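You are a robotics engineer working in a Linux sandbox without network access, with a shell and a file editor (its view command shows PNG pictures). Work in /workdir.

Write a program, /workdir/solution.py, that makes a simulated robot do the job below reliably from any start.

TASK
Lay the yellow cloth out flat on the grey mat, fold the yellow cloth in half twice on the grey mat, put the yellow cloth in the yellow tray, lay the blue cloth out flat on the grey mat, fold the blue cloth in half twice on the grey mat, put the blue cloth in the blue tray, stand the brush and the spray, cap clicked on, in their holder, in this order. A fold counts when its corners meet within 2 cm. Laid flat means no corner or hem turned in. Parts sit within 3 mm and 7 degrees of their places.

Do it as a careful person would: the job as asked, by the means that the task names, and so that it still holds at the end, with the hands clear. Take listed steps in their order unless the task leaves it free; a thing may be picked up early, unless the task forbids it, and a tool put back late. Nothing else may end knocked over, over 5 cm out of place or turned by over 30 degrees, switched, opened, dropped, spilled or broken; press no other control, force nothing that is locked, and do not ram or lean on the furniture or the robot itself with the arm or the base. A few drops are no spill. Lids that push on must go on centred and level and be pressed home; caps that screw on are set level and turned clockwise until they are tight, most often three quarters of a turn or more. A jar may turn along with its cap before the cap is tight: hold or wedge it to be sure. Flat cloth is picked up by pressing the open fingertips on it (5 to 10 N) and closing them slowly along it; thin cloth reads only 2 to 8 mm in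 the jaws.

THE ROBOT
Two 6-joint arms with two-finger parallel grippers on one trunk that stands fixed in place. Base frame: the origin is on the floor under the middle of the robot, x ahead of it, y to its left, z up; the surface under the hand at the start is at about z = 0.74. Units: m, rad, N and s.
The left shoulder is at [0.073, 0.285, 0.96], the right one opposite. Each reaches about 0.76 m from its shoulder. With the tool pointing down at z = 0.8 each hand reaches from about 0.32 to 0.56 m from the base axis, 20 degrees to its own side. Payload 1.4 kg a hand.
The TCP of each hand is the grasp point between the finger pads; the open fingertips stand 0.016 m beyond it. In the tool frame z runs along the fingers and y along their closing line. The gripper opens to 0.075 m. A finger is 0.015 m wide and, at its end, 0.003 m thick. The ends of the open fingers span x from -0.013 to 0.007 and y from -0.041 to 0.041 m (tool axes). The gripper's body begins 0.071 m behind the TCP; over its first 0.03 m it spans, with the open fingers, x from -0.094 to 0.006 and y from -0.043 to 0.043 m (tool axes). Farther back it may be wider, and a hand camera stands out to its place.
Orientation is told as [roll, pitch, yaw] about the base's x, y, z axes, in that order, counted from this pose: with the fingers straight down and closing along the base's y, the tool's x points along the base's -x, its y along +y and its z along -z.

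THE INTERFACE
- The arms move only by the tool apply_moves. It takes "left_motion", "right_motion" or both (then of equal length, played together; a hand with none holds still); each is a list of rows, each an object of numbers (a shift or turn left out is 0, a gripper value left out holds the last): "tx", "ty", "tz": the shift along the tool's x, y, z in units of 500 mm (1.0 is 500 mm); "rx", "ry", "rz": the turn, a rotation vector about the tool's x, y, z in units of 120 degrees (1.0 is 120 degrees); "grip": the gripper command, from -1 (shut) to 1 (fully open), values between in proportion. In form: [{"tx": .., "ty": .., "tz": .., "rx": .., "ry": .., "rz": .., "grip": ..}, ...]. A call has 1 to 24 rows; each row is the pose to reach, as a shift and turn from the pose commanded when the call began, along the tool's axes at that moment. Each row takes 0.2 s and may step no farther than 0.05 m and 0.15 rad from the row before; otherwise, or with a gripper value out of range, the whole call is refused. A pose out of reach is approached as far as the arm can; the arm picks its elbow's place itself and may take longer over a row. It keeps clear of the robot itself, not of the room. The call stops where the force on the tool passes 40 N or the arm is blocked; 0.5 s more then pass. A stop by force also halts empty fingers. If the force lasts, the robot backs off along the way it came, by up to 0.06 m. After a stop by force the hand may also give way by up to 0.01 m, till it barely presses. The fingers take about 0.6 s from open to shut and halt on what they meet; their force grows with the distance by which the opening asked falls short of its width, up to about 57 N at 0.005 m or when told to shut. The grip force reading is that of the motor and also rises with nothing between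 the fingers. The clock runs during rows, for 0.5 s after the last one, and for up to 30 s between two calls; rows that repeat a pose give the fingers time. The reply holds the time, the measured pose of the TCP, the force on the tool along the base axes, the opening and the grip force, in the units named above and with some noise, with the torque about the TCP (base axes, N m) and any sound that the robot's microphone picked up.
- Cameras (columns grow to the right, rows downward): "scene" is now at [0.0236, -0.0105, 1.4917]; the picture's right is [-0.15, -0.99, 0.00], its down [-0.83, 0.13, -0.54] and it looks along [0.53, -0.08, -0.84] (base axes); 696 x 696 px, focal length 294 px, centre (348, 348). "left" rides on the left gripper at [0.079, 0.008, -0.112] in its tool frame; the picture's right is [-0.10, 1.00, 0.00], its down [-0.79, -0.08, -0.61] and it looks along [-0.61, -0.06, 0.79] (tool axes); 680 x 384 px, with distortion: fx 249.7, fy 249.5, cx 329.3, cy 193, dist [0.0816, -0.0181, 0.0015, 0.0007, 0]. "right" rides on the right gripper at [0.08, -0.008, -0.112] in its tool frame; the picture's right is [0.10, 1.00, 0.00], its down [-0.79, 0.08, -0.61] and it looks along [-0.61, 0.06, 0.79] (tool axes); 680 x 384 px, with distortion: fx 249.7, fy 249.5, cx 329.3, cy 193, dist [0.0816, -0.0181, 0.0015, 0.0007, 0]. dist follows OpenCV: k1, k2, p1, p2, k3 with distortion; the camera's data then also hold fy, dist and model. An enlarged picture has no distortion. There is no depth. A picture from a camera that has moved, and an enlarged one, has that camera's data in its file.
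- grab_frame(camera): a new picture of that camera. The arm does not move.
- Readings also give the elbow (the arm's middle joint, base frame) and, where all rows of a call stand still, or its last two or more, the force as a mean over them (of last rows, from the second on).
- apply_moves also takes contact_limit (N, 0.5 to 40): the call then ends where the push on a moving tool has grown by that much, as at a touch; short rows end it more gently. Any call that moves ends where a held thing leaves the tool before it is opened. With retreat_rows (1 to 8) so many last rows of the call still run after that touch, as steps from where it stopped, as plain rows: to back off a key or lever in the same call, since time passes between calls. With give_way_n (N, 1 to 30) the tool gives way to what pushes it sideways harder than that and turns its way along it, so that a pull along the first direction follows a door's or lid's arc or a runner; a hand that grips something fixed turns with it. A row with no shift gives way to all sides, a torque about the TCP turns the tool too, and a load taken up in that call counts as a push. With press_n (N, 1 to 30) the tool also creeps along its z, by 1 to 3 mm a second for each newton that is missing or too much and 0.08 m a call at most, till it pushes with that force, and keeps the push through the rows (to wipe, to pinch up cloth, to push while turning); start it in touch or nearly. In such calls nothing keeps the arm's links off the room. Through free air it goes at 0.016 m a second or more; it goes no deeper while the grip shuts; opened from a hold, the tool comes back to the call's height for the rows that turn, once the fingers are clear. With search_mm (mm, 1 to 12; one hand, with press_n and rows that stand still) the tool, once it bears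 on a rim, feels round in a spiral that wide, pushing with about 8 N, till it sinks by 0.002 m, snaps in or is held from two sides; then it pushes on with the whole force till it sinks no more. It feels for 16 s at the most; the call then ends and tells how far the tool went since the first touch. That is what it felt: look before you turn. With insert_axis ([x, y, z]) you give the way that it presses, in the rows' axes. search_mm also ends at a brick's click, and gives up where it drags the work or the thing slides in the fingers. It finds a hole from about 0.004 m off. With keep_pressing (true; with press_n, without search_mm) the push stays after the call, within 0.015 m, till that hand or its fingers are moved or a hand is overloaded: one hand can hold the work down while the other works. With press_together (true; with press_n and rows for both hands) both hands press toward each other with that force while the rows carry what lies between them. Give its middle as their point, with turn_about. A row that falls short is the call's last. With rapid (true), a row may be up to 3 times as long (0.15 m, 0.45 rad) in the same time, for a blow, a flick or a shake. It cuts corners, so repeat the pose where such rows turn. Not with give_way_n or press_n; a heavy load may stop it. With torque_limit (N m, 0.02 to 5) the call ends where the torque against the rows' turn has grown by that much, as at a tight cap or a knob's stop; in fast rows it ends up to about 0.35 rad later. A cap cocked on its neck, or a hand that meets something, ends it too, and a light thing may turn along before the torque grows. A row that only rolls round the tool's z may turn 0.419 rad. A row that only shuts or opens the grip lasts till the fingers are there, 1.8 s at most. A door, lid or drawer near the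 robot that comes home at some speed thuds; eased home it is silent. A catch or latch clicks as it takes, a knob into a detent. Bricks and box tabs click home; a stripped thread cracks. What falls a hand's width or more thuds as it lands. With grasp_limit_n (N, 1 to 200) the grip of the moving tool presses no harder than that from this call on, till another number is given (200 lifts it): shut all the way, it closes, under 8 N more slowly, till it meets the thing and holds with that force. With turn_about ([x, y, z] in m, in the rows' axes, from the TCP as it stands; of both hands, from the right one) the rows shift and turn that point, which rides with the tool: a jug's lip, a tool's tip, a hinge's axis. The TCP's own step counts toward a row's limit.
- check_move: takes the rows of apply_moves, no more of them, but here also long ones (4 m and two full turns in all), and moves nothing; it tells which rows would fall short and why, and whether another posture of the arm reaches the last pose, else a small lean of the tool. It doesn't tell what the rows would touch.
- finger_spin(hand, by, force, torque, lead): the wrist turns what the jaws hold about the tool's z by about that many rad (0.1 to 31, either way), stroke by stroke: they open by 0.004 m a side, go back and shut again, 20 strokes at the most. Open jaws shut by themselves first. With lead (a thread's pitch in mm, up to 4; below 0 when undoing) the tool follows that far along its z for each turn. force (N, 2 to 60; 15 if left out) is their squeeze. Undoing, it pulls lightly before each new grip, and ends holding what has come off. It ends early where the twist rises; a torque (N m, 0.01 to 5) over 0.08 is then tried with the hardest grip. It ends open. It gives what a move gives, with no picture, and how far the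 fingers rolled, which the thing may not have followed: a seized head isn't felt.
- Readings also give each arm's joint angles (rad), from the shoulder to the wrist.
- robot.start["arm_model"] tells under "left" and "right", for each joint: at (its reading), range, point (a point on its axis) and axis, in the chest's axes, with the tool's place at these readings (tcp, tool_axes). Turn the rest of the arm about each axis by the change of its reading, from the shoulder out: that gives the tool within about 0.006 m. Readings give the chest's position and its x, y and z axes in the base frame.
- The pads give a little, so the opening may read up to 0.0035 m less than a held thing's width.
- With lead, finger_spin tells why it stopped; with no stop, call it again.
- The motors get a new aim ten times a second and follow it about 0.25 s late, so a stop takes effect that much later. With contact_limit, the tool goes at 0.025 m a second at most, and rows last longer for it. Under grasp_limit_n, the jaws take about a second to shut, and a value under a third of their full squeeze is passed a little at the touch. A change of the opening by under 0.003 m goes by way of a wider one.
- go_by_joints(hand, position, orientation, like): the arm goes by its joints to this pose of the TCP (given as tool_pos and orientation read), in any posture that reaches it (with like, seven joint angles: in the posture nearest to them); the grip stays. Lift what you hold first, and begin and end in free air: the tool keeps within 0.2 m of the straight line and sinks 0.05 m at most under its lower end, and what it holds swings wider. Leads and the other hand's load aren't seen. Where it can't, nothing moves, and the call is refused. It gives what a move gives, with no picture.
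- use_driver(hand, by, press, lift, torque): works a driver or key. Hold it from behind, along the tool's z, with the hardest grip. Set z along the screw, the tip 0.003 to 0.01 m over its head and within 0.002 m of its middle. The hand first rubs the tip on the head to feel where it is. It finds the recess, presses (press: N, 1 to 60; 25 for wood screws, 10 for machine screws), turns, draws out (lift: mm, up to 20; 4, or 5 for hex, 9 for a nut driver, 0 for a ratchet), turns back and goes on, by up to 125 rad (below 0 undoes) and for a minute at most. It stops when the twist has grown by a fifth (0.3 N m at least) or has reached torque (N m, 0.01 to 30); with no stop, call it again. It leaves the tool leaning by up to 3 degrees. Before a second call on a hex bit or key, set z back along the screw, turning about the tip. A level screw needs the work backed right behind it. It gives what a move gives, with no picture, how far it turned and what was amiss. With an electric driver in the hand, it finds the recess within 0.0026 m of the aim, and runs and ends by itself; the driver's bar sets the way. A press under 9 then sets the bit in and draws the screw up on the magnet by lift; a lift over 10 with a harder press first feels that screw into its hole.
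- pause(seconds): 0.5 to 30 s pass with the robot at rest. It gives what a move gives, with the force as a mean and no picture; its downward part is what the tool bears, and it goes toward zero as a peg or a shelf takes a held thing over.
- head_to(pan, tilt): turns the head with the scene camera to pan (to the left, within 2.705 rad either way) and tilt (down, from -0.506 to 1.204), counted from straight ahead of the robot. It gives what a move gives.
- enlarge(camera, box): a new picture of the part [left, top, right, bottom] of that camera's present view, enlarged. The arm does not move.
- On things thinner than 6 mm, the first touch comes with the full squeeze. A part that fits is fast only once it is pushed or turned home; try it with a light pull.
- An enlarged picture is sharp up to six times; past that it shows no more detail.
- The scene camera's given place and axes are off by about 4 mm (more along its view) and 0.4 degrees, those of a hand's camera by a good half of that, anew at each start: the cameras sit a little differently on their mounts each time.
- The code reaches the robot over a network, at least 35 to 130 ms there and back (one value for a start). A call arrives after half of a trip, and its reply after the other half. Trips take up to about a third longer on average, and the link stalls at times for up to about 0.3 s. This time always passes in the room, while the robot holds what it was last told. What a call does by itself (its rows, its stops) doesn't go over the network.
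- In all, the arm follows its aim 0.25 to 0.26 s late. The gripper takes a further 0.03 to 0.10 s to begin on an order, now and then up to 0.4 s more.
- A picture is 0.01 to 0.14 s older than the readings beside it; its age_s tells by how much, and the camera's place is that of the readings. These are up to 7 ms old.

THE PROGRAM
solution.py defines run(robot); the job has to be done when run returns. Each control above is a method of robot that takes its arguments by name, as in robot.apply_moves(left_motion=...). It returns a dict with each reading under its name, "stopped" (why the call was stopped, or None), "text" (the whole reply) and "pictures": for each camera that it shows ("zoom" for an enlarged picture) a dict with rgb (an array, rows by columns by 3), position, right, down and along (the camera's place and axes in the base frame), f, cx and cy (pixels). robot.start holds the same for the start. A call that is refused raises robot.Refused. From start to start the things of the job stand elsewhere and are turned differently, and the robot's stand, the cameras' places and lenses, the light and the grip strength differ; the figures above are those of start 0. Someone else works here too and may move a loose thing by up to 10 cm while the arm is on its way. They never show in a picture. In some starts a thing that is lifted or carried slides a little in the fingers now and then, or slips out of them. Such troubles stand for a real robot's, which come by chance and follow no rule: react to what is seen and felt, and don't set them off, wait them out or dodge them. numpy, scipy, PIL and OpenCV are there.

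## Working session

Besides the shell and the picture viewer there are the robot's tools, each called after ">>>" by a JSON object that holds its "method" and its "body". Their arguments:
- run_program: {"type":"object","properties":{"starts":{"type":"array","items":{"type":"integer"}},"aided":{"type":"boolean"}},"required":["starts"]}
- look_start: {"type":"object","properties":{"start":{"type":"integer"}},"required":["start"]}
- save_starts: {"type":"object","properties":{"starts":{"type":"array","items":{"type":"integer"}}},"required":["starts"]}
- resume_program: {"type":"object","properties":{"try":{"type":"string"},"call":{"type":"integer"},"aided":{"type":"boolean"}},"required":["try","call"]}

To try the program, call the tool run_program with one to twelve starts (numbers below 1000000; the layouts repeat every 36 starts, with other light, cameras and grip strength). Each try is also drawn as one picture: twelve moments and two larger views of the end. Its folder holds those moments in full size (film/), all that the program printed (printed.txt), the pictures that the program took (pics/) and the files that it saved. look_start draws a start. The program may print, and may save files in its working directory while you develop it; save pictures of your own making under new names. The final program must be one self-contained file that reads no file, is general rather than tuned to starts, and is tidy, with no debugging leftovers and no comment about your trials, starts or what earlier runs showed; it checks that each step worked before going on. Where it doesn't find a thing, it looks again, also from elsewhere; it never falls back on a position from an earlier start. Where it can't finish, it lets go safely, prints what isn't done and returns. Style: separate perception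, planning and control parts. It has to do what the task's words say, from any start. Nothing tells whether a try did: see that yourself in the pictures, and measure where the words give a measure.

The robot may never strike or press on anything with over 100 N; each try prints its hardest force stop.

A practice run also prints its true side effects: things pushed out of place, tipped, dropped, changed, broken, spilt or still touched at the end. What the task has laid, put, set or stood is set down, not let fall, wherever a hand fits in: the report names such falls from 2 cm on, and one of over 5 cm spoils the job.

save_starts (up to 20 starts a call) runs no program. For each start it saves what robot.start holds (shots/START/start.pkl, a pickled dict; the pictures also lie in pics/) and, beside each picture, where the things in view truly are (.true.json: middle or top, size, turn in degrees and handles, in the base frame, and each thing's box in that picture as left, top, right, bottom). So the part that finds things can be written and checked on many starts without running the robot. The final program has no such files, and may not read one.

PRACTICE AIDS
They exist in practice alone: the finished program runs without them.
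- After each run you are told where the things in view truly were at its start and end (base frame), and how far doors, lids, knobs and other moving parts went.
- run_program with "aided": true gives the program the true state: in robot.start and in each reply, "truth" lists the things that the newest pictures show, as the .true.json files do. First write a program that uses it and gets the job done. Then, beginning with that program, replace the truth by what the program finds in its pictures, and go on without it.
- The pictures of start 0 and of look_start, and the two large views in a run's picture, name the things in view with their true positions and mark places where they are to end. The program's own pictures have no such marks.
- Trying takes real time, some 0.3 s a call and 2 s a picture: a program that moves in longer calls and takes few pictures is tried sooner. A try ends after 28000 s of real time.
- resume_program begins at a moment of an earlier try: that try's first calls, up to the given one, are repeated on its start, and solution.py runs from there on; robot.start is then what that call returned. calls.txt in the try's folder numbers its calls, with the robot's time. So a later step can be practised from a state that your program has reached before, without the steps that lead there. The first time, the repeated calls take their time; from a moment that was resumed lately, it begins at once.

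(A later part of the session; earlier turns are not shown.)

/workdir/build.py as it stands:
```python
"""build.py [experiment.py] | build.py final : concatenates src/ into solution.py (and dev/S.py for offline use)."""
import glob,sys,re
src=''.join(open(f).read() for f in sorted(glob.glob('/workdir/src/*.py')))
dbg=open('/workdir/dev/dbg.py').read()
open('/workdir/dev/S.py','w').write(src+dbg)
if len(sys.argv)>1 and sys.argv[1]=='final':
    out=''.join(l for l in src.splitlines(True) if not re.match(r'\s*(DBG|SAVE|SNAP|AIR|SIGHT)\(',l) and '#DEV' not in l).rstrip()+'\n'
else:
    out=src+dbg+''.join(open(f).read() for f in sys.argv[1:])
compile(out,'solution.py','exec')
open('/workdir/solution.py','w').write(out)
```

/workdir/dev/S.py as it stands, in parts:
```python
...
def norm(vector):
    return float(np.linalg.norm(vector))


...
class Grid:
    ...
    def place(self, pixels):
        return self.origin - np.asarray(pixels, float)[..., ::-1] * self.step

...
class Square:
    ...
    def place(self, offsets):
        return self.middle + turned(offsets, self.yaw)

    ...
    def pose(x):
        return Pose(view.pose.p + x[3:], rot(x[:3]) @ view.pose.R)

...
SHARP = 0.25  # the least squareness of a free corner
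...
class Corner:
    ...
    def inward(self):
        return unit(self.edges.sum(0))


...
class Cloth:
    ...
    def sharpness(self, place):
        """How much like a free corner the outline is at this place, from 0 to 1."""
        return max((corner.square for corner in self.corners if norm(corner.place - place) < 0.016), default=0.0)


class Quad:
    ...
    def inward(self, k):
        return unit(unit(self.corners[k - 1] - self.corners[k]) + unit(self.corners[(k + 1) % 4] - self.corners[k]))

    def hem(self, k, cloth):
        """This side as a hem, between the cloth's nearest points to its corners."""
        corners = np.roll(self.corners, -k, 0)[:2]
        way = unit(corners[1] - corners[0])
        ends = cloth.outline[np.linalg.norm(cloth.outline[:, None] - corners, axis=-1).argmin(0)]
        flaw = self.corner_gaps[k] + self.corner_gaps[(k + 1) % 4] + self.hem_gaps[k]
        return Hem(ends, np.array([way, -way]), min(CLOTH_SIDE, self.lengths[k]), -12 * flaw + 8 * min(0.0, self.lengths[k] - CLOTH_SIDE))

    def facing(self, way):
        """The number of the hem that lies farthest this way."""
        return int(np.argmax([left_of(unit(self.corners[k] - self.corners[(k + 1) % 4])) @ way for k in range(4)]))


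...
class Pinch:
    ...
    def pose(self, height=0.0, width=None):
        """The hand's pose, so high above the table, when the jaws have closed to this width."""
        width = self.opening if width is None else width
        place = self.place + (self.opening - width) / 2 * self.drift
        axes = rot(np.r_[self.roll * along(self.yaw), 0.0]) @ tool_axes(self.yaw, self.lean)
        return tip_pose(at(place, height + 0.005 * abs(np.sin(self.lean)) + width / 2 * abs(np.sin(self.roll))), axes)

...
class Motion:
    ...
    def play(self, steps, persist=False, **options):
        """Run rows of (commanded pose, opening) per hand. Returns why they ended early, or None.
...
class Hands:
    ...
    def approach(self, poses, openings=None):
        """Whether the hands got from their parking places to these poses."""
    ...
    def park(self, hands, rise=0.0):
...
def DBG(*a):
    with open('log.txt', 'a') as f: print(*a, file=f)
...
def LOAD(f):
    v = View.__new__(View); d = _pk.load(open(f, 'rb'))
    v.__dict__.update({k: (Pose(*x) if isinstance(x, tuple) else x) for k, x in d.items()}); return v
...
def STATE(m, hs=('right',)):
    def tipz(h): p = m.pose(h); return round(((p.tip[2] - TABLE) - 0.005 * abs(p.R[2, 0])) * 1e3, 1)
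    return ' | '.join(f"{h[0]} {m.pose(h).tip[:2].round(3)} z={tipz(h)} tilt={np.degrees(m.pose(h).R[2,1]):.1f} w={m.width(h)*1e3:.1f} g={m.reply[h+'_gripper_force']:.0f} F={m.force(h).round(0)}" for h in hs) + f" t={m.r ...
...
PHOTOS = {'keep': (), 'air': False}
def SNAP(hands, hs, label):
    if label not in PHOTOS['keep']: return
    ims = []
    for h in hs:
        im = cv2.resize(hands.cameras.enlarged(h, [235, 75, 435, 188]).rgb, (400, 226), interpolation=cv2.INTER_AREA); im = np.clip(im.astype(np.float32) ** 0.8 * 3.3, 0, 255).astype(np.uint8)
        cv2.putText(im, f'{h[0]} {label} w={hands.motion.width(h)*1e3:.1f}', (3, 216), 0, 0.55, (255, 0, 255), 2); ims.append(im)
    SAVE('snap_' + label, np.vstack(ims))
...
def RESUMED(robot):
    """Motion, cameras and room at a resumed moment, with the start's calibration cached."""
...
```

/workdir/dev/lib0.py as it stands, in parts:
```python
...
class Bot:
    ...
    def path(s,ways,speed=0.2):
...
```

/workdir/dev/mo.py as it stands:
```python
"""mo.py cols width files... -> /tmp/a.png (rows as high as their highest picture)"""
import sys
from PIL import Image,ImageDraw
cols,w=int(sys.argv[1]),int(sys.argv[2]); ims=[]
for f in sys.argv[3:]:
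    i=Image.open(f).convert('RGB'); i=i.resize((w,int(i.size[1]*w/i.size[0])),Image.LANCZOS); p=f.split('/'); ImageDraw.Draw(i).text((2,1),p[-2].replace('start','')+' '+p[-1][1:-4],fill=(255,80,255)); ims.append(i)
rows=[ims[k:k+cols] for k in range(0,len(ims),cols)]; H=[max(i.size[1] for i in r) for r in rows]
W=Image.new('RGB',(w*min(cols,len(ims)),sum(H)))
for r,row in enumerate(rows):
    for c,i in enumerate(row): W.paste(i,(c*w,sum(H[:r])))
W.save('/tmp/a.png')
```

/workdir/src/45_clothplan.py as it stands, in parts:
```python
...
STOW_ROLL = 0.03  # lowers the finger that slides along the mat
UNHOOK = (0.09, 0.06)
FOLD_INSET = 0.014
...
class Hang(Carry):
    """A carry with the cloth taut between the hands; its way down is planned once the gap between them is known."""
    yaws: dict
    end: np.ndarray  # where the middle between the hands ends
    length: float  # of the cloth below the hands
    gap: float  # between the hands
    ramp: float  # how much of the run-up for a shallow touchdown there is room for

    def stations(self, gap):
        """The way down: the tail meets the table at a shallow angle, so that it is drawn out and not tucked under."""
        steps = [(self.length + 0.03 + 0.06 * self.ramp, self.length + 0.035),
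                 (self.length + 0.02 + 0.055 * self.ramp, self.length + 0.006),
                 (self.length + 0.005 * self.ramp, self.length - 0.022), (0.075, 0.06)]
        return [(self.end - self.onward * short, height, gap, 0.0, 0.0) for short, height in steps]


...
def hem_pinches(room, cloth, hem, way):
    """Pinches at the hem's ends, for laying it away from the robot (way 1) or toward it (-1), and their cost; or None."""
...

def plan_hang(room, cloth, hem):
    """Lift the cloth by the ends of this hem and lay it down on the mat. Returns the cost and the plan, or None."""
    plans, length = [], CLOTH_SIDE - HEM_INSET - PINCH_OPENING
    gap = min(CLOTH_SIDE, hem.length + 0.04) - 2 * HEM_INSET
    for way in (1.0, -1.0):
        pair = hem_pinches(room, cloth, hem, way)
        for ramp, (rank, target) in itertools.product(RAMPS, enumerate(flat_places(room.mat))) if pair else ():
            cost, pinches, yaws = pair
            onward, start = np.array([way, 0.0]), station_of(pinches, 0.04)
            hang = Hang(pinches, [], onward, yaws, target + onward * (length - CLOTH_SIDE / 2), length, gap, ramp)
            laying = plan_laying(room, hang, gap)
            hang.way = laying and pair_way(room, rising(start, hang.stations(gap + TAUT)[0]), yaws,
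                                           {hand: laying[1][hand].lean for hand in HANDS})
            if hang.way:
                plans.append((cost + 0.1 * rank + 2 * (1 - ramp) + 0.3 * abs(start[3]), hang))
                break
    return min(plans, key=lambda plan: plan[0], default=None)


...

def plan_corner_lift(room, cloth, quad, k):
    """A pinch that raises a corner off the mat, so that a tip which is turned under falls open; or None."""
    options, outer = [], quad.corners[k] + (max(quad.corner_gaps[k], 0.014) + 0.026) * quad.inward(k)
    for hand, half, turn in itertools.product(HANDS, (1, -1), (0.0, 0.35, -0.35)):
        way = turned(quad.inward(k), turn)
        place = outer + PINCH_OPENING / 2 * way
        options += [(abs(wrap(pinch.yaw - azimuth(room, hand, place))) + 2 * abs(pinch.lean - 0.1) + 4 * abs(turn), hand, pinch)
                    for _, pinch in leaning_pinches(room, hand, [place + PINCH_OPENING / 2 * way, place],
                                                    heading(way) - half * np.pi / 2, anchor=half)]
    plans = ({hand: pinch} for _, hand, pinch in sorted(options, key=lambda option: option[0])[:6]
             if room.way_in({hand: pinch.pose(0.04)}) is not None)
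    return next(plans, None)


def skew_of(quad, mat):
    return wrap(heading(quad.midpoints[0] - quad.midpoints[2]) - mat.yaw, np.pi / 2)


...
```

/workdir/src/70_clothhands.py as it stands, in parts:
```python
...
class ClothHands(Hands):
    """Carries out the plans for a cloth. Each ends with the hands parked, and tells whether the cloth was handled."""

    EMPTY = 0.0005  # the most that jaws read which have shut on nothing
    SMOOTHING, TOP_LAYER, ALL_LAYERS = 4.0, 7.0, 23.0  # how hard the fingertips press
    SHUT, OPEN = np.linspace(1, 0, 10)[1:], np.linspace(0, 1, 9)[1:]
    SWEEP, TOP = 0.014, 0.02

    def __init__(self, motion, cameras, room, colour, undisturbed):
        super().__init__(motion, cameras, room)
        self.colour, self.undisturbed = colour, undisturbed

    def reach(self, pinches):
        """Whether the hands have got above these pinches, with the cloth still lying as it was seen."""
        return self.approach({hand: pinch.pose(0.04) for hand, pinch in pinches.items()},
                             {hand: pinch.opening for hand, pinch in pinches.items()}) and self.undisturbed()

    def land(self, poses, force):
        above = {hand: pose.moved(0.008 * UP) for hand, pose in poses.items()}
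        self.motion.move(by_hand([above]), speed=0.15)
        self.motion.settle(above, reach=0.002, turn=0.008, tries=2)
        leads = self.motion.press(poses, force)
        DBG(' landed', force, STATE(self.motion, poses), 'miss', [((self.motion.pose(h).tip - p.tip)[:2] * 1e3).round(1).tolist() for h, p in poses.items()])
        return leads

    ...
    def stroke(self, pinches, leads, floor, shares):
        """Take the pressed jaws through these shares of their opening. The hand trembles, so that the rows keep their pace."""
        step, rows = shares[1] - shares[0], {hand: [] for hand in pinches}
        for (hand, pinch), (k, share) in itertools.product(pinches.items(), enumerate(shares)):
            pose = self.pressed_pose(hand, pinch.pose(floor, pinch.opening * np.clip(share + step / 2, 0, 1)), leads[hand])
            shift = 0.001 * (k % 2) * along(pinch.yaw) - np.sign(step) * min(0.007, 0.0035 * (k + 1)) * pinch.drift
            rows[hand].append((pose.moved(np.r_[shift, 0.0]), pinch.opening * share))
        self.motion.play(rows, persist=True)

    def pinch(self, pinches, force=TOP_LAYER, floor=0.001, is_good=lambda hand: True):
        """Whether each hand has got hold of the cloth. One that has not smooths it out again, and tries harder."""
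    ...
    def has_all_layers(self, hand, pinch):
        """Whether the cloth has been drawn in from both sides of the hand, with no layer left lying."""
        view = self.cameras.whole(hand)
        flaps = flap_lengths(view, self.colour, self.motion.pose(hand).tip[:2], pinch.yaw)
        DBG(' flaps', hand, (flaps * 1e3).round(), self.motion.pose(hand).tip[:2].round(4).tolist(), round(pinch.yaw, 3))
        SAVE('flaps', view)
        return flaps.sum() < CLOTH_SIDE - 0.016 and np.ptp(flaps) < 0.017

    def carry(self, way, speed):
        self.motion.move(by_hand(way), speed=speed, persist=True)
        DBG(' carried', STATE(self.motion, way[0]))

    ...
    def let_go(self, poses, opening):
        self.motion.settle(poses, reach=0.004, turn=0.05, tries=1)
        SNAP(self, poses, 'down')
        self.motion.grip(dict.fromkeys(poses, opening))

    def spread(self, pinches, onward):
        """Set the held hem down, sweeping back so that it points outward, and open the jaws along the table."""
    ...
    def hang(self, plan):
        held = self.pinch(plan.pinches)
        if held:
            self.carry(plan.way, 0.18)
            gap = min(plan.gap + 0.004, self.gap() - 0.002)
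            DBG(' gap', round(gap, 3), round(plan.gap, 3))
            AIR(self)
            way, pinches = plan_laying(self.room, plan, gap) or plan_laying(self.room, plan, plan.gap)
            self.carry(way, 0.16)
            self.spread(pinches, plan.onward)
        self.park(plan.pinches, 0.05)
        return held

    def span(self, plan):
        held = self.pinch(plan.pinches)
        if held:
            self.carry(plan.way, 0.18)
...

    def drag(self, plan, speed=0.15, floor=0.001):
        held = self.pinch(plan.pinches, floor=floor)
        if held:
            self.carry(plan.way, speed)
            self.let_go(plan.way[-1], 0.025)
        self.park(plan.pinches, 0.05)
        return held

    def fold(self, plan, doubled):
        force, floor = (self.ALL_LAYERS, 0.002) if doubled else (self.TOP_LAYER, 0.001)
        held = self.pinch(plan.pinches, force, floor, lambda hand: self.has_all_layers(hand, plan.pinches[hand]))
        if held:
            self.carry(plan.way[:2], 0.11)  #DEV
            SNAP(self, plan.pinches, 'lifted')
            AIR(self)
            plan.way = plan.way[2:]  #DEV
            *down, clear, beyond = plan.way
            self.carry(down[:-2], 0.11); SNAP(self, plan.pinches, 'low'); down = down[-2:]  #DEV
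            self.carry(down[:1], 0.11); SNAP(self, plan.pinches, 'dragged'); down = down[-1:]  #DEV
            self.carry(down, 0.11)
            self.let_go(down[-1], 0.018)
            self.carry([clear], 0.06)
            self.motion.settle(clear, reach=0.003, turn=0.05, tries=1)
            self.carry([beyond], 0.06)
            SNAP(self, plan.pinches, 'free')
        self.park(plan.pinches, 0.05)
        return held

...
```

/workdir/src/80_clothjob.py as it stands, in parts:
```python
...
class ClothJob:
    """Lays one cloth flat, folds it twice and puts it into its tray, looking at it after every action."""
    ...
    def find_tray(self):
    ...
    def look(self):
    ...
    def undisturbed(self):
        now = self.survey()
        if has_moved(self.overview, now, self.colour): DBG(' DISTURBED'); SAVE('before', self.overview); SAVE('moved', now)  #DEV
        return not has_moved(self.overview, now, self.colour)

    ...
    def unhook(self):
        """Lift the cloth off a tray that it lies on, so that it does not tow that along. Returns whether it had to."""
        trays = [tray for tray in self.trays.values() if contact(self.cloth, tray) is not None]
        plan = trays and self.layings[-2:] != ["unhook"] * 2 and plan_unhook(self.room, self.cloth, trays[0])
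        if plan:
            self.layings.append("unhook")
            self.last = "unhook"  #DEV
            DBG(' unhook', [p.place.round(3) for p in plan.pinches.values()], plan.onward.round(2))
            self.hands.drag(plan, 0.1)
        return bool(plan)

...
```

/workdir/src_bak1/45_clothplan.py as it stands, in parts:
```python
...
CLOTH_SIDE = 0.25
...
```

>>> {"method": "resume_program", "body": {"try": "033_start12", "call": 73}}

```text
start 12: the program ran to its end; ended at 193 s after 86 calls; force stops 0; side effects: none; picture: runs/044_start12/film.png
truly, at the start (base frame, m): yellow cloth middle [0.353, 0.289, 0.754]; grey mat top [0.433, 0.06, 0.74], turned -90.0 degrees; yellow tray top [0.573, 0.332, 0.744], turned -90.0 degrees; blue cloth middle [0.369, -0.241, 0.755]; blue tray top [0.573, -0.212, 0.744], turned -90.0 degrees; screen spray middle [0.317, -0.435, 0.786], turned 21.0 degrees; dust brush middle [0.304, -0.31, 0.787], turned 169.0 degrees; spray cap middle [0.384, -0.343, 0.754], turned -131.0 degrees; blue tray middle [0.573, -0.212, 0.75], turned -90.0 degrees
truly, at the end (base frame, m): yellow cloth middle [0.433, 0.032, 0.745]; grey mat top [0.433, 0.06, 0.74], turned -90.0 degrees; yellow tray top [0.573, 0.332, 0.744], turned -90.0 degrees; blue cloth middle [0.369, -0.241, 0.755]; blue tray top [0.573, -0.212, 0.744], turned -90.0 degrees; screen spray middle [0.317, -0.435, 0.786], turned 21.0 degrees; dust brush middle [0.304, -0.31, 0.787], turned 169.0 degrees; spray cap middle [0.384, -0.343, 0.754], turned -131.0 degrees
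```

```bash
cd /workdir; cut -c1-220 runs/044_start12/log.txt
```

```text
/workdir/runs/044_start12 Square(middle=array([0.4358, 0.0608]), yaw=0.0) [#5 t=107.4 real=169]
 TRAY yellow [0.143 0.274] 0.0
 TRAY blue [ 0.142 -0.273] -0.0
SEEN yellow heap d002 A=629 len [257, 260, 253, 239] cgap [13, 1, 13, 1] hgap 3 tips [0.1, 1.0, 0.1, 0.9] over -20 [#9 t=107.4 real=175]
STATE 0
FORCED 1
 fold1 60.0 [0.0, -0.35] {'left': ([0.454, 0.174], 0.2), 'right': ([0.455, -0.053], 0.2)}
 landed 7.0 l [0.453 0.174] z=1.2 tilt=-0.3 w=42.4 g=0 F=[-1. -0. 10.] | r [ 0.454 -0.054] z=-0.2 tilt=0.3 w=42.1 g=0 F=[-3. -3. 10.] t=116.3 #14 miss [[-1.0, 0.4], [-1.9, -1.0]]
 s0 l [0.453 0.174] z=1.2 tilt=-0.5 w=1.5 g=59 F=[-1.  0. 10.] | r [ 0.454 -0.053] z=-0.2 tilt=0.2 w=1.8 g=59 F=[-0.  0. 10.] t=119.0 #15
 s1 again l [0.453 0.174] z=1.2 tilt=-0.5 w=1.5 g=59 F=[-0.  1. 10.] | r [ 0.454 -0.053] z=-0.2 tilt=0.2 w=1.8 g=59 F=[ 0. -0. 10.] t=119.8 #16
 s2 limit l [0.453 0.174] z=1.2 tilt=-0.5 w=1.5 g=59 F=[-1.  0.  9.] | r [ 0.454 -0.053] z=-0.2 tilt=0.2 w=1.8 g=59 F=[ 1. -0. 10.] t=120.6 #17
 s3 200 l [0.453 0.174] z=1.2 tilt=-0.5 w=1.5 g=59 F=[-0.  1. 10.] | r [ 0.454 -0.053] z=-0.2 tilt=0.2 w=1.8 g=59 F=[1. 1. 9.] t=121.4 #18
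 closed l [0.453 0.174] z=1.2 tilt=-0.5 w=1.5 g=59 F=[-0.  1. 10.] | r [ 0.454 -0.053] z=-0.2 tilt=0.2 w=1.8 g=59 F=[1. 1. 9.] t=121.4 #18
 flaps left [111. 107.] [0.4526, 0.174] -1.565
 flaps right [105. 109.] [0.4537, -0.0533] 1.576
 carried l [0.454 0.175] z=126.3 tilt=-0.4 w=1.5 g=59 F=[ 2. -2. -2.] | r [ 0.455 -0.055] z=125.3 tilt=0.4 w=1.8 g=59 F=[ 3.  1. -2.] t=124.4 #23
 carried l [0.33  0.064] z=28.8 tilt=-0.2 w=1.5 g=59 F=[ 4. -4. -2.] | r [ 0.527 -0.049] z=28.6 tilt=-7.1 w=1.4 g=59 F=[-2. -0.  2.] t=131.6 #28
 carried l [0.349 0.099] z=23.5 tilt=0.0 w=1.5 g=58 F=[ 2. -1. -1.] | r [ 0.548 -0.017] z=27.5 tilt=-13.1 w=1.4 g=59 F=[ 1.  0. -0.] t=132.9 #31
 carried l [0.359 0.111] z=9.4 tilt=0.2 w=1.5 g=59 F=[-4.  2.  3.] | r [ 0.556 -0.003] z=10.0 tilt=-18.6 w=1.4 g=59 F=[ 6.  4. -0.] t=134.2 #34
 carried l [0.356 0.117] z=10.4 tilt=-0.0 w=17.5 g=0 F=[-2.  0. -2.] | r [0.559 0.002] z=15.0 tilt=-19.3 w=17.7 g=0 F=[-5. -4.  1.] t=136.5 #38
 carried l [0.369 0.139] z=12.8 tilt=0.0 w=17.5 g=0 F=[-2.  0. -0.] | r [0.571 0.023] z=17.2 tilt=-24.4 w=17.7 g=0 F=[ 1. -0.  1.] t=138.6 #40
SEEN yellow fold1 d013 A=324 len [262, 125, 257, 126] cgap [9, 4, 1, 1] hgap 4 tips [0.1, 0.9, 0.8, 1.0] over -14 [#46 t=143.8 real=287]
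STATE 0
FORCED 2
 fold2 -0.0 spine [0.475 0.077] {'left': ([0.469, 0.065], 0.5), 'right': ([0.424, -0.022], 0.6)}
 landed 23.0 l [0.467 0.067] z=-2.5 tilt=-0.9 w=41.6 g=0 F=[-0. -0. 26.] | r [ 0.416 -0.025] z=-8.5 tilt=1.0 w=41.8 g=0 F=[-0. -3. 27.] t=151.9 #51 miss [[-1.6, 2.0], [-7.6, -2.9]]
 s0 l [0.465 0.064] z=-2.7 tilt=-0.8 w=5.1 g=17 F=[ 2.  0. 27.] | r [ 0.419 -0.02 ] z=-6.5 tilt=0.8 w=4.6 g=10 F=[-2. -3. 26.] t=154.5 #52
 s1 again l [0.465 0.064] z=-2.7 tilt=-0.8 w=5.1 g=16 F=[ 2. -0. 26.] | r [ 0.419 -0.02 ] z=-6.5 tilt=0.8 w=4.6 g=10 F=[-2. -2. 25.] t=155.4 #53
 s2 limit l [0.465 0.064] z=-2.5 tilt=-1.0 w=1.8 g=49 F=[-2.  1. 26.] | r [ 0.419 -0.02 ] z=-6.7 tilt=0.9 w=2.0 g=52 F=[-1. -3. 25.] t=156.7 #54
 s3 200 l [0.465 0.064] z=-2.5 tilt=-1.0 w=1.8 g=49 F=[-1.  1. 27.] | r [ 0.419 -0.02 ] z=-6.7 tilt=0.9 w=2.0 g=52 F=[-1. -2. 26.] t=157.5 #55
 closed l [0.465 0.064] z=-2.5 tilt=-1.0 w=1.8 g=49 F=[-1.  1. 27.] | r [ 0.419 -0.02 ] z=-6.7 tilt=0.9 w=2.0 g=52 F=[-1. -2. 26.] t=157.5 #55
 flaps left [129.  85.] [0.4648, 0.0644] -2.045
 flaps right [91. 99.] [0.4189, -0.02] 1.096
 landed 27.0 l [0.467 0.067] z=-7.2 tilt=-1.1 w=41.7 g=0 F=[ 1.  0. 28.] t=165.0 #64 miss [[-1.9, 2.6]]
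   ! 65 apply_moves stopped in row 3 (left hand): the held thing left the tool; the commanded pose is now the measured one []
   ! 66 apply_moves stopped in row 6 (left hand): the arm was blocked; the commanded pose is now the measured one []
 s0 l [0.464 0.059] z=2.8 tilt=-0.5 w=7.8 g=0 F=[-1. -1.  5.] t=168.7 #66
 s1 again l [0.464 0.058] z=2.9 tilt=-0.6 w=0.0 g=45 F=[ 4. -1.  4.] t=169.7 #67
 s2 limit l [0.464 0.058] z=2.9 tilt=-0.6 w=0.0 g=46 F=[ 3. -0.  4.] t=170.5 #68
 s3 200 l [0.464 0.059] z=2.9 tilt=-0.6 w=0.0 g=45 F=[ 3. -1.  4.] t=171.3 #69
 closed l [0.464 0.059] z=2.9 tilt=-0.6 w=0.0 g=45 F=[ 3. -1.  4.] t=171.3 #69
 landed 31.0 l [0.463 0.071] z=-7.3 tilt=-1.2 w=41.7 g=0 F=[ 5. -4. 30.] t=179.0 #75 miss [[-5.7, 6.2]]
 s0 l [0.46  0.071] z=-7.4 tilt=-1.4 w=3.8 g=11 F=[ 0. -0. 30.] t=181.7 #76
 s1 again l [0.46  0.071] z=-7.4 tilt=-1.4 w=3.8 g=11 F=[ 0. -0. 31.] t=182.5 #77
 s2 limit l [0.46 0.07] z=-7.4 tilt=-1.4 w=1.7 g=59 F=[-0. -1. 30.] t=183.3 #78
 s3 200 l [0.46 0.07] z=-7.4 tilt=-1.4 w=1.7 g=59 F=[ 0. -1. 30.] t=184.1 #79
 closed l [0.46 0.07] z=-7.4 tilt=-1.4 w=1.7 g=59 F=[ 0. -1. 30.] t=184.1 #79
 flaps left [119.  87.] [0.4595, 0.0703] -2.045
   ! 82 apply_moves stopped in row 11 (left hand): the arm was blocked; the commanded pose is now the measured one []
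SEEN yellow fold1 d021 A=296 len [248, 132, 223, 125] cgap [7, 13, 4, 2] hgap 8 tips [0.3, 0.8, 0.9, 0.8] over -44 [#86 t=192.1 real=466]
STATE 0
FORCED 3
Traceback (most recent call last):
  File "solution.py", line 2783, in run
    jobs['yellow'].do(); DBG('DONE', NOW(m))
    ~~~~~~~~~~~~~~~~~^^
  File "solution.py", line 2536, in do
    (self.flatten, self.halve, self.quarter, self.stow)[self.state]()
    ~~~~~~~~~~~~~~~~~~~~~~~~~~~~~~~~~~~~~~~~~~~~~~~~~~~~~~~~~~~~~~~^^
  File "solution.py", line 2518, in stow
    k = int(np.argmax(self.quad.corners @ (self.spine + self.crease)))
                                           ~~~~~~~~~~~^~~~~~~~~~~~~
TypeError: unsupported operand type(s) for +: 'float' and 'NoneType'
```

```bash
cd /workdir && ls runs/044_start12 | tr '\n' ' '; cat > /tmp/v.py <<'E'
import sys; sys.path.insert(0,'/workdir/dev')
from S import *
for k,f in enumerate(sys.argv[1:]):
    v=LOAD(f); cv2.imwrite(f'/tmp/v/d{k}_{f.split("/")[-1][1:-3]}.jpg', np.clip(v.rgb[...,::-1].astype(np.float32)**0.8*3.3,0,255).astype(np.uint8))
E
mkdir -p /tmp/v; rm -f /tmp/v/*; python3 /tmp/v.py runs/044_start12/d01[5-9]_flaps.pk; python3 dev/mo.py 3 600 runs/044_start12/d013_fold1.jpg /tmp/v/*.jpg runs/044_start12/d021_fold1.jpg
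```

```text
calls.txt d001_heap.pk d002_heap.jpg d003_snap_closed.jpg d004_flaps.pk d005_flaps.pk d006_snap_lifted.jpg d007_air.jpg d008_snap_low.jpg d009_snap_dragged.jpg d010_snap_down.jpg d011_snap_free.jpg d012_fold1.pk d013_fold1.jpg d014_snap_closed.jpg d015_flaps.pk d016_flaps.pk d017_snap_closed.jpg d018_snap_closed.jpg d019_flaps.pk d020_fold1.pk d021_fold1.jpg film film.png log.txt pics printed.txt solution.py texts.txt 
```

View /tmp/a.png

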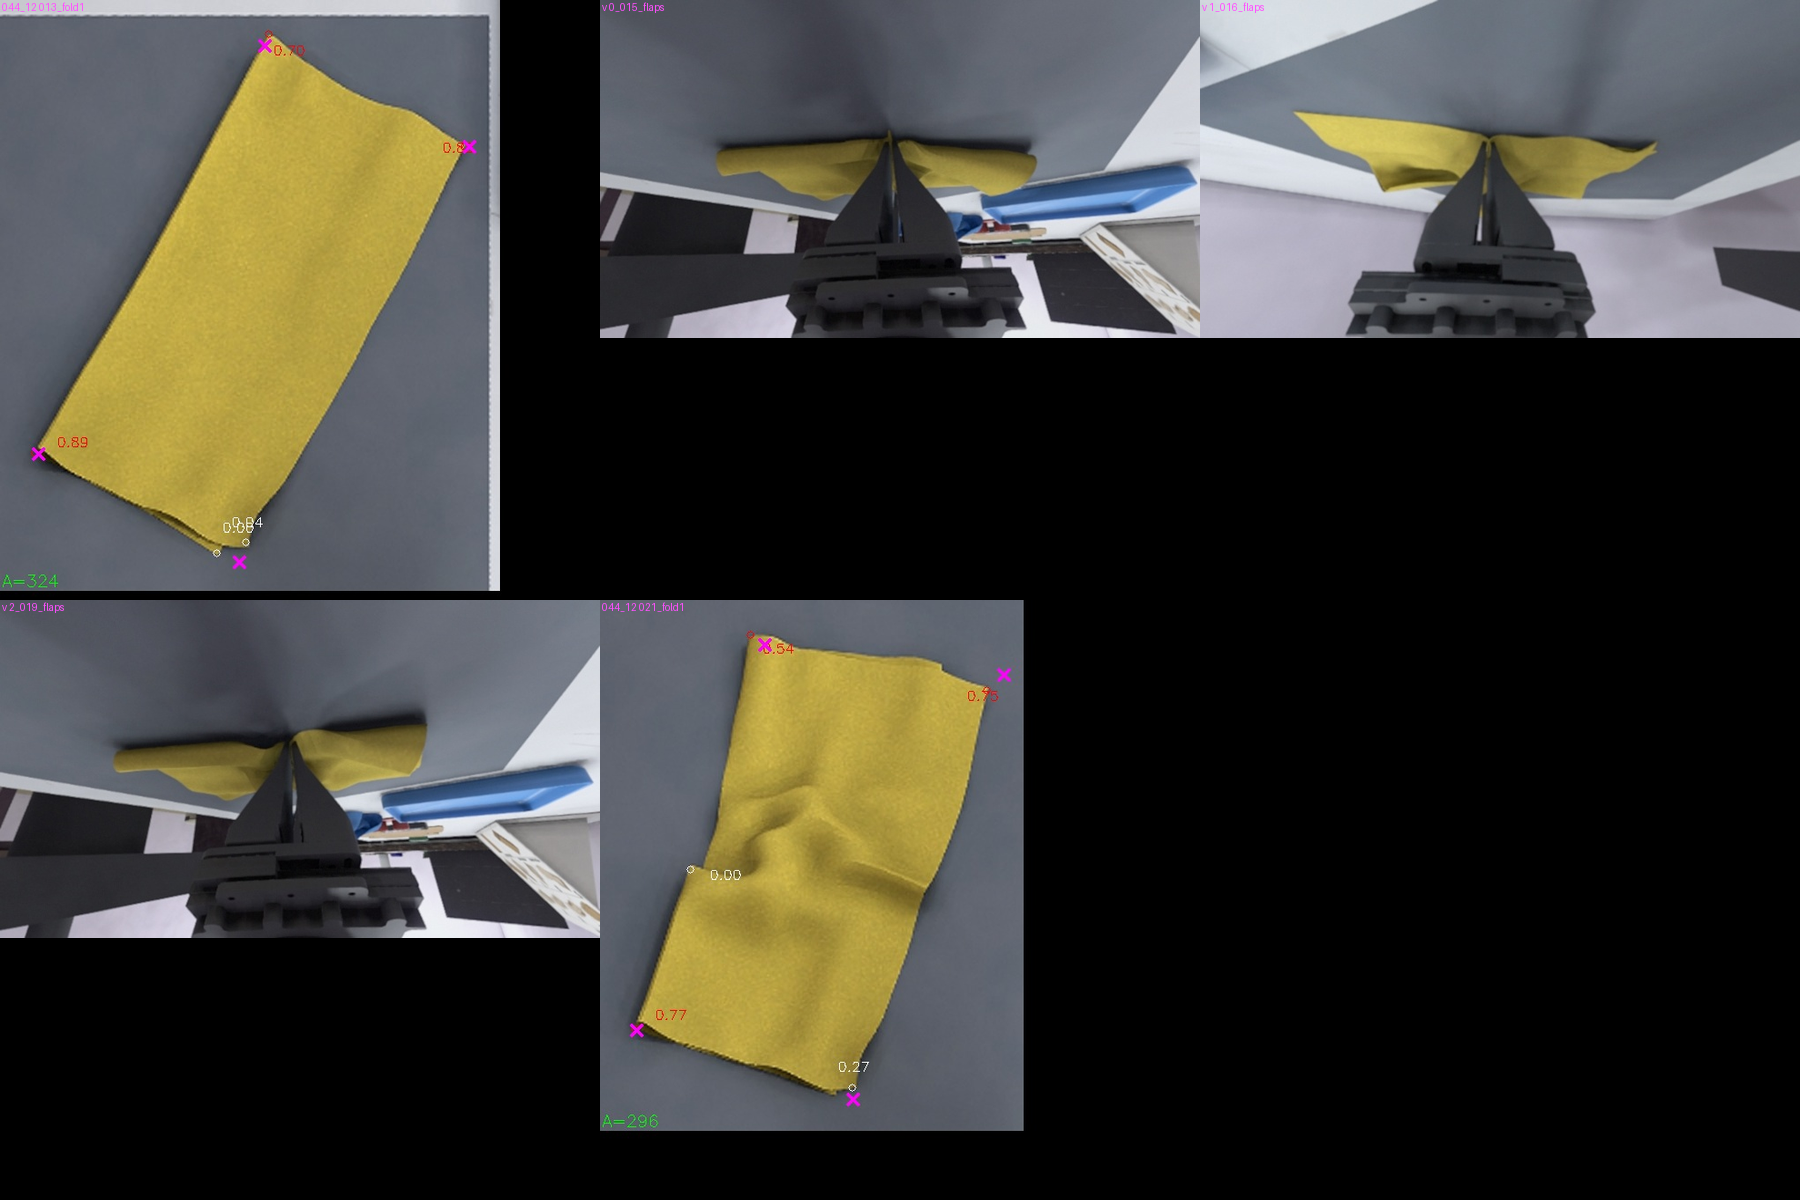

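```bash
cd /workdir && cp -r src src_bak4 && python3 - <<'E'
import re
def sub(f, a, b, n=1):
    s=open(f).read(); assert s.count(a)>=1, (f,a); open(f,'w').write(s.replace(a,b) if n==0 else s.replace(a,b,n))
f='src/70_clothhands.py'
sub(f,'''    def reach(self, pinches):
        """Whether the hands have got above these pinches, with the cloth still lying as it was seen."""
        return self.approach({hand: pinch.pose(0.04) for hand, pinch in pinches.items()},
                             {hand: pinch.opening for hand, pinch in pinches.items()}) and self.undisturbed()
''','''    def reach(self, pinches, share=1.0):
        """Whether the hands have got above these pinches, so far open, with the cloth still lying as it was seen."""
        return self.approach({hand: pinch.pose(0.04, share * pinch.opening) for hand, pinch in pinches.items()},
                             {hand: share * pinch.opening for hand, pinch in pinches.items()}) and self.undisturbed()
''')
sub(f,'''        self.motion.play(rows, persist=True)

    def pinch(''','''        self.motion.play(rows, persist=True, grasp_limit_n=self.SQUEEZE)

    def pinch(''')
sub(f,'''    SWEEP, TOP = 0.014, 0.02
''','''    SWEEP, TOP = 0.014, 0.02
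    SQUEEZE = 50.0  # told outright, as the jaws else halt on a loose pleat
''')
sub(f,'''        return flaps.sum() < CLOTH_SIDE - 0.016 and np.ptp(flaps) < 0.017
''','''        return flaps.sum() < CLOTH_SIDE - 0.012
''')
sub(f,'''            self.carry(way, 0.16)
            self.spread(pinches, plan.onward)
''','''            self.carry(way, 0.16)
            if plan.flipped:
                down = {hand: pinch.pose(0.012, 0.0) for hand, pinch in pinches.items()}
                self.carry([down], 0.12)
                self.let_go(down, 0.025)
            else:
                self.spread(pinches, plan.onward)
''')
sub(f,'''    def drag(self, plan''','''    def wipe(self, pinches):
        """Set the shut fingertips on the cloth and open them along it."""
        reached = self.reach(pinches, 0.0)
        if reached:
            leads = self.land({hand: pinch.pose(0.001, 0.0) for hand, pinch in pinches.items()}, self.SMOOTHING)
            SNAP(self, pinches, 'unwiped')
            self.stroke(pinches, leads, 0.001, self.OPEN)
            DBG(' wiped', STATE(self.motion, pinches), [p.place.round(3) for p in pinches.values()])
            SNAP(self, pinches, 'wiped')
        self.park(pinches, 0.05)
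        return reached

    def drag(self, plan''')
sub(f,'''lambda hand: self.has_all_layers(hand, plan.pinches[hand]))''','''lambda hand: not doubled or self.has_all_layers(hand, plan.pinches[hand]))''')
f='src/45_clothplan.py'
sub(f,'''    ramp: float  # how much of the run-up for a shallow touchdown there is room for
''','''    ramp: float  # how much of the run-up for a shallow touchdown there is room for
    flipped: bool = False  # whether the cloth is laid on its other face
''')
sub(f,'def plan_hang(room, cloth, hem):','def plan_hang(room, cloth, hem, flipped=False):')
sub(f,'pair = hem_pinches(room, cloth, hem, way)','pair = hem_pinches(room, cloth, hem, -way if flipped else way)')
sub(f,'length, gap, ramp)\n            laying','length, gap, ramp, flipped)\n            laying')
sub(f,'''def plan_corner_lift(room, cloth, quad, k):
    """A pinch that raises a corner off the mat, so that a tip which is turned under falls open; or None."""
    options, outer = [], quad.corners[k] + (max(quad.corner_gaps[k], 0.014) + 0.026) * quad.inward(k)
''','''def corner_pinch(room, quad, k, inset):
    """A pinch along the diagonal whose inner finger stays put, with the outer one so far from the corner; or None."""
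    options, outer = [], quad.corners[k] + inset * quad.inward(k)
''')
sub(f,'''def skew_of(''','''def plan_corner_lift(room, cloth, quad, k):
    """Raise a corner off the mat, so that what is turned under falls open; or None."""
    return corner_pinch(room, quad, k, max(quad.corner_gaps[k], 0.014) + 0.026)


def plan_corner_wipe(room, cloth, quad, k):
    """Wipe a tip that is turned up outward; or None."""
    return corner_pinch(room, quad, k, 0.0)


def skew_of(''')
sub(f,'UNHOOK = (0.09, 0.06)','UNHOOK = (0.14, 0.16)')
f='src/80_clothjob.py'
sub(f,'self.layings[-2:] != ["unhook"] * 2','self.layings[-1:] != ["unhook"]')
E
cat > dev/e22.py <<'E'
PHOTOS['keep'] = ('unwiped', 'wiped'); PHOTOS['air'] = False
def DEV_HOOK(job): pass
def bad(job): return [k for k in range(4) if job.cloth.sharpness(job.quad.corners[k]) <= SHARP]
def wipe(job, k):
    p = plan_corner_wipe(job.room, job.cloth, job.quad, k); DBG('wipe', k, job.quad.corners[k].round(3), p and list(p))
    if p: job.hands.wipe(p); job.last = 'wipe'; job.look()
def best_hang(job, ks, flipped):
    plans = [plan_hang(job.room, job.cloth, job.quad.hem(k, job.cloth), flipped) for k in ks]; DBG('plans', [p and (round(p[0], 2), p[1].onward[0]) for p in plans])
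    return min(filter(None, plans), key=lambda p: p[0])[1]
def run(robot):
    try:
        m, c, room = RESUMED(robot)
        jobs = {cc: ClothJob(m, c, room, cc, s) for cc, s in (('yellow', 1), ('blue', -1))}
        for j in jobs.values(): j.find_tray()
        job = jobs['yellow']; job.look()
        plan = best_hang(job, range(4), True); job.hands.hang(plan); job.last = 'turn'; job.look()
        k = job.quad.facing(-plan.onward); ends = [job.quad.corners[j] for j in (k, (k + 1) % 4) if j in bad(job)]
        for e in ends: wipe(job, int(np.linalg.norm(job.quad.corners - e, axis=1).argmin()))
        plan = best_hang(job, [job.quad.facing(-plan.onward)], False); job.hands.hang(plan); job.last = 'hang'; job.look()
        for e in job.quad.corners[bad(job)]: wipe(job, int(np.linalg.norm(job.quad.corners - e, axis=1).argmin()))
    except Failed as e: DBG('FAILED', e)
    except Exception:
        import traceback; DBG(traceback.format_exc())
E
python3 build.py dev/e22.py
```

```text
(no output)
```

>>> {"method": "resume_program", "body": {"try": "033_start12", "call": 73}}

```text
start 12: the program ran to its end; ended at 210 s after 76 calls; force stops 0; side effects: none; picture: runs/045_start12/film.png
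truly, at the start (base frame, m): yellow cloth middle [0.353, 0.289, 0.754]; grey mat top [0.433, 0.06, 0.74], turned -90.0 degrees; yellow tray top [0.573, 0.332, 0.744], turned -90.0 degrees; blue cloth middle [0.369, -0.241, 0.755]; blue tray top [0.573, -0.212, 0.744], turned -90.0 degrees; screen spray middle [0.317, -0.435, 0.786], turned 21.0 degrees; dust brush middle [0.304, -0.31, 0.787], turned 169.0 degrees; spray cap middle [0.384, -0.343, 0.754], turned -131.0 degrees; blue tray middle [0.573, -0.212, 0.75], turned -90.0 degrees
truly, at the end (base frame, m): yellow cloth middle [0.442, 0.039, 0.742]; grey mat top [0.433, 0.06, 0.74], turned -90.0 degrees; yellow tray top [0.573, 0.332, 0.744], turned -90.0 degrees; blue cloth middle [0.369, -0.241, 0.755]; blue tray top [0.573, -0.212, 0.744], turned -90.0 degrees; screen spray middle [0.317, -0.435, 0.786], turned 21.0 degrees; dust brush middle [0.304, -0.31, 0.787], turned 169.0 degrees; spray cap middle [0.384, -0.343, 0.754], turned -131.0 degrees
```

```bash
cd /workdir; grep -v -E "carried|TRAY" runs/045_start12/log.txt | cut -c1-200; python3 dev/mo.py 5 380 runs/045_start12/d*.jpg
```

```text
/workdir/runs/045_start12 Square(middle=array([0.4358, 0.0608]), yaw=0.0) [#5 t=107.4 real=5]
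SEEN yellow heap d002 A=630 len [257, 260, 253, 239] cgap [13, 1, 13, 1] hgap 3 tips [0.1, 1.0, 0.1, 0.9] over -20 [#9 t=107.4 real=11]
plans [(np.float64(0.03), np.float64(1.0)), (np.float64(5.06), np.float64(1.0)), (np.float64(0.5), np.float64(-1.0)), (np.float64(3.29), np.float64(1.0))]
 landed 7.0 l [0.379 0.173] z=0.8 tilt=-0.2 w=50.7 g=0 F=[ 0. -0. 11.] | r [ 0.36  -0.059] z=0.3 tilt=0.1 w=50.1 g=0 F=[ 3.  1. 11.] t=118.2 #13 miss [[-1.1, 0.5], [-0.3, 0.5]]
 closed l [0.379 0.173] z=0.8 tilt=-0.5 w=1.8 g=59 F=[-1.  0. 12.] | r [ 0.359 -0.059] z=0.0 tilt=0.2 w=1.6 g=58 F=[-1.  0. 10.] t=120.8 #14
 gap 0.235 0.232
SEEN yellow turn d004 A=524 len [215, 249, 199, 255] cgap [20, 5, 1, 1] hgap 7 tips [0.0, 1.0, 0.8, 0.9] over -29 [#22 t=135.1 real=72]
wipe 0 [ 0.307 -0.076] ['left']
 landed 4.0 l [ 0.343 -0.04 ] z=2.1 tilt=-0.0 w=0.2 g=23 F=[-1.  2.  6.] t=142.1 #26 miss [[0.3, 1.0]]
 wiped l [ 0.322 -0.059] z=2.4 tilt=0.0 w=50.3 g=0 F=[-0.  5.  7.] t=144.5 #28 [array([ 0.324, -0.059])]
SEEN yellow wipe d008 A=534 len [224, 252, 199, 254] cgap [19, 4, 3, 1] hgap 6 tips [0.0, 1.0, 0.5, 0.9] over 6 [#33 t=149.1 real=99]
plans [(np.float64(0.01), np.float64(-1.0))]
 landed 7.0 l [0.311 0.135] z=1.0 tilt=-0.6 w=50.4 g=0 F=[-2.  2. 11.] | r [ 0.316 -0.096] z=0.6 tilt=0.6 w=49.8 g=0 F=[-0. -0. 10.] t=156.3 #37 miss [[-2.6, 1.8], [-3.5, -2.4]]
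 closed l [0.313 0.134] z=0.7 tilt=-0.2 w=1.7 g=49 F=[ 2. -2. 10.] | r [ 0.318 -0.096] z=0.5 tilt=0.1 w=2.0 g=59 F=[ 2.  1. 10.] t=158.9 #38
 gap 0.234 0.232
 pressed l [0.388 0.165] z=1.6 tilt=0.5 w=1.7 g=49 F=[ 4. -1.  3.] | r [ 0.387 -0.067] z=1.8 tilt=-0.0 w=2.0 g=59 F=[-2. -2.  5.] t=171.4 #45
 spread l [0.347 0.165] z=1.9 tilt=0.8 w=49.7 g=0 F=[ 4. -1.  2.] | r [ 0.351 -0.065] z=0.8 tilt=-1.2 w=49.5 g=0 F=[4. 2. 4.] t=174.3 #46 [8, 11]
SEEN yellow hang d010 A=582 len [262, 198, 257, 257] cgap [5, 1, 1, 10] hgap 8 tips [1.0, 0.0, 1.0, 0.0] over -27 [#50 t=178.8 real=179]
wipe 1 [ 0.365 -0.08 ] ['left']
 landed 4.0 l [ 0.395 -0.041] z=2.4 tilt=0.1 w=0.0 g=46 F=[1. 2. 3.] t=187.4 #56 miss [[-1.2, -0.7]]
 wiped l [ 0.377 -0.06 ] z=3.0 tilt=0.6 w=50.4 g=0 F=[-0.  2.  4.] t=189.8 #58 [array([ 0.38, -0.06])]
SEEN yellow wipe d014 A=568 len [188, 257, 258, 263] cgap [0, 1, 10, 6] hgap 6 tips [0.9, 1.0, 0.0, 1.0] over 12 [#63 t=194.8 real=210]
wipe 2 [0.539 0.136] ['left']
 landed 4.0 l [0.503 0.1  ] z=1.8 tilt=-0.2 w=0.2 g=44 F=[-5.  2.  7.] t=202.7 #69 miss [[0.6, -1.3]]
 wiped l [0.521 0.115] z=2.5 tilt=-1.0 w=50.0 g=0 F=[-8.  2.  5.] t=205.0 #71 [array([0.521, 0.118])]
SEEN yellow wipe d018 A=609 len [259, 217, 257, 260] cgap [9, 5, 1, 9] hgap 5 tips [1.0, 0.0, 1.0, 0.0] over -18 [#76 t=209.5 real=243]
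```

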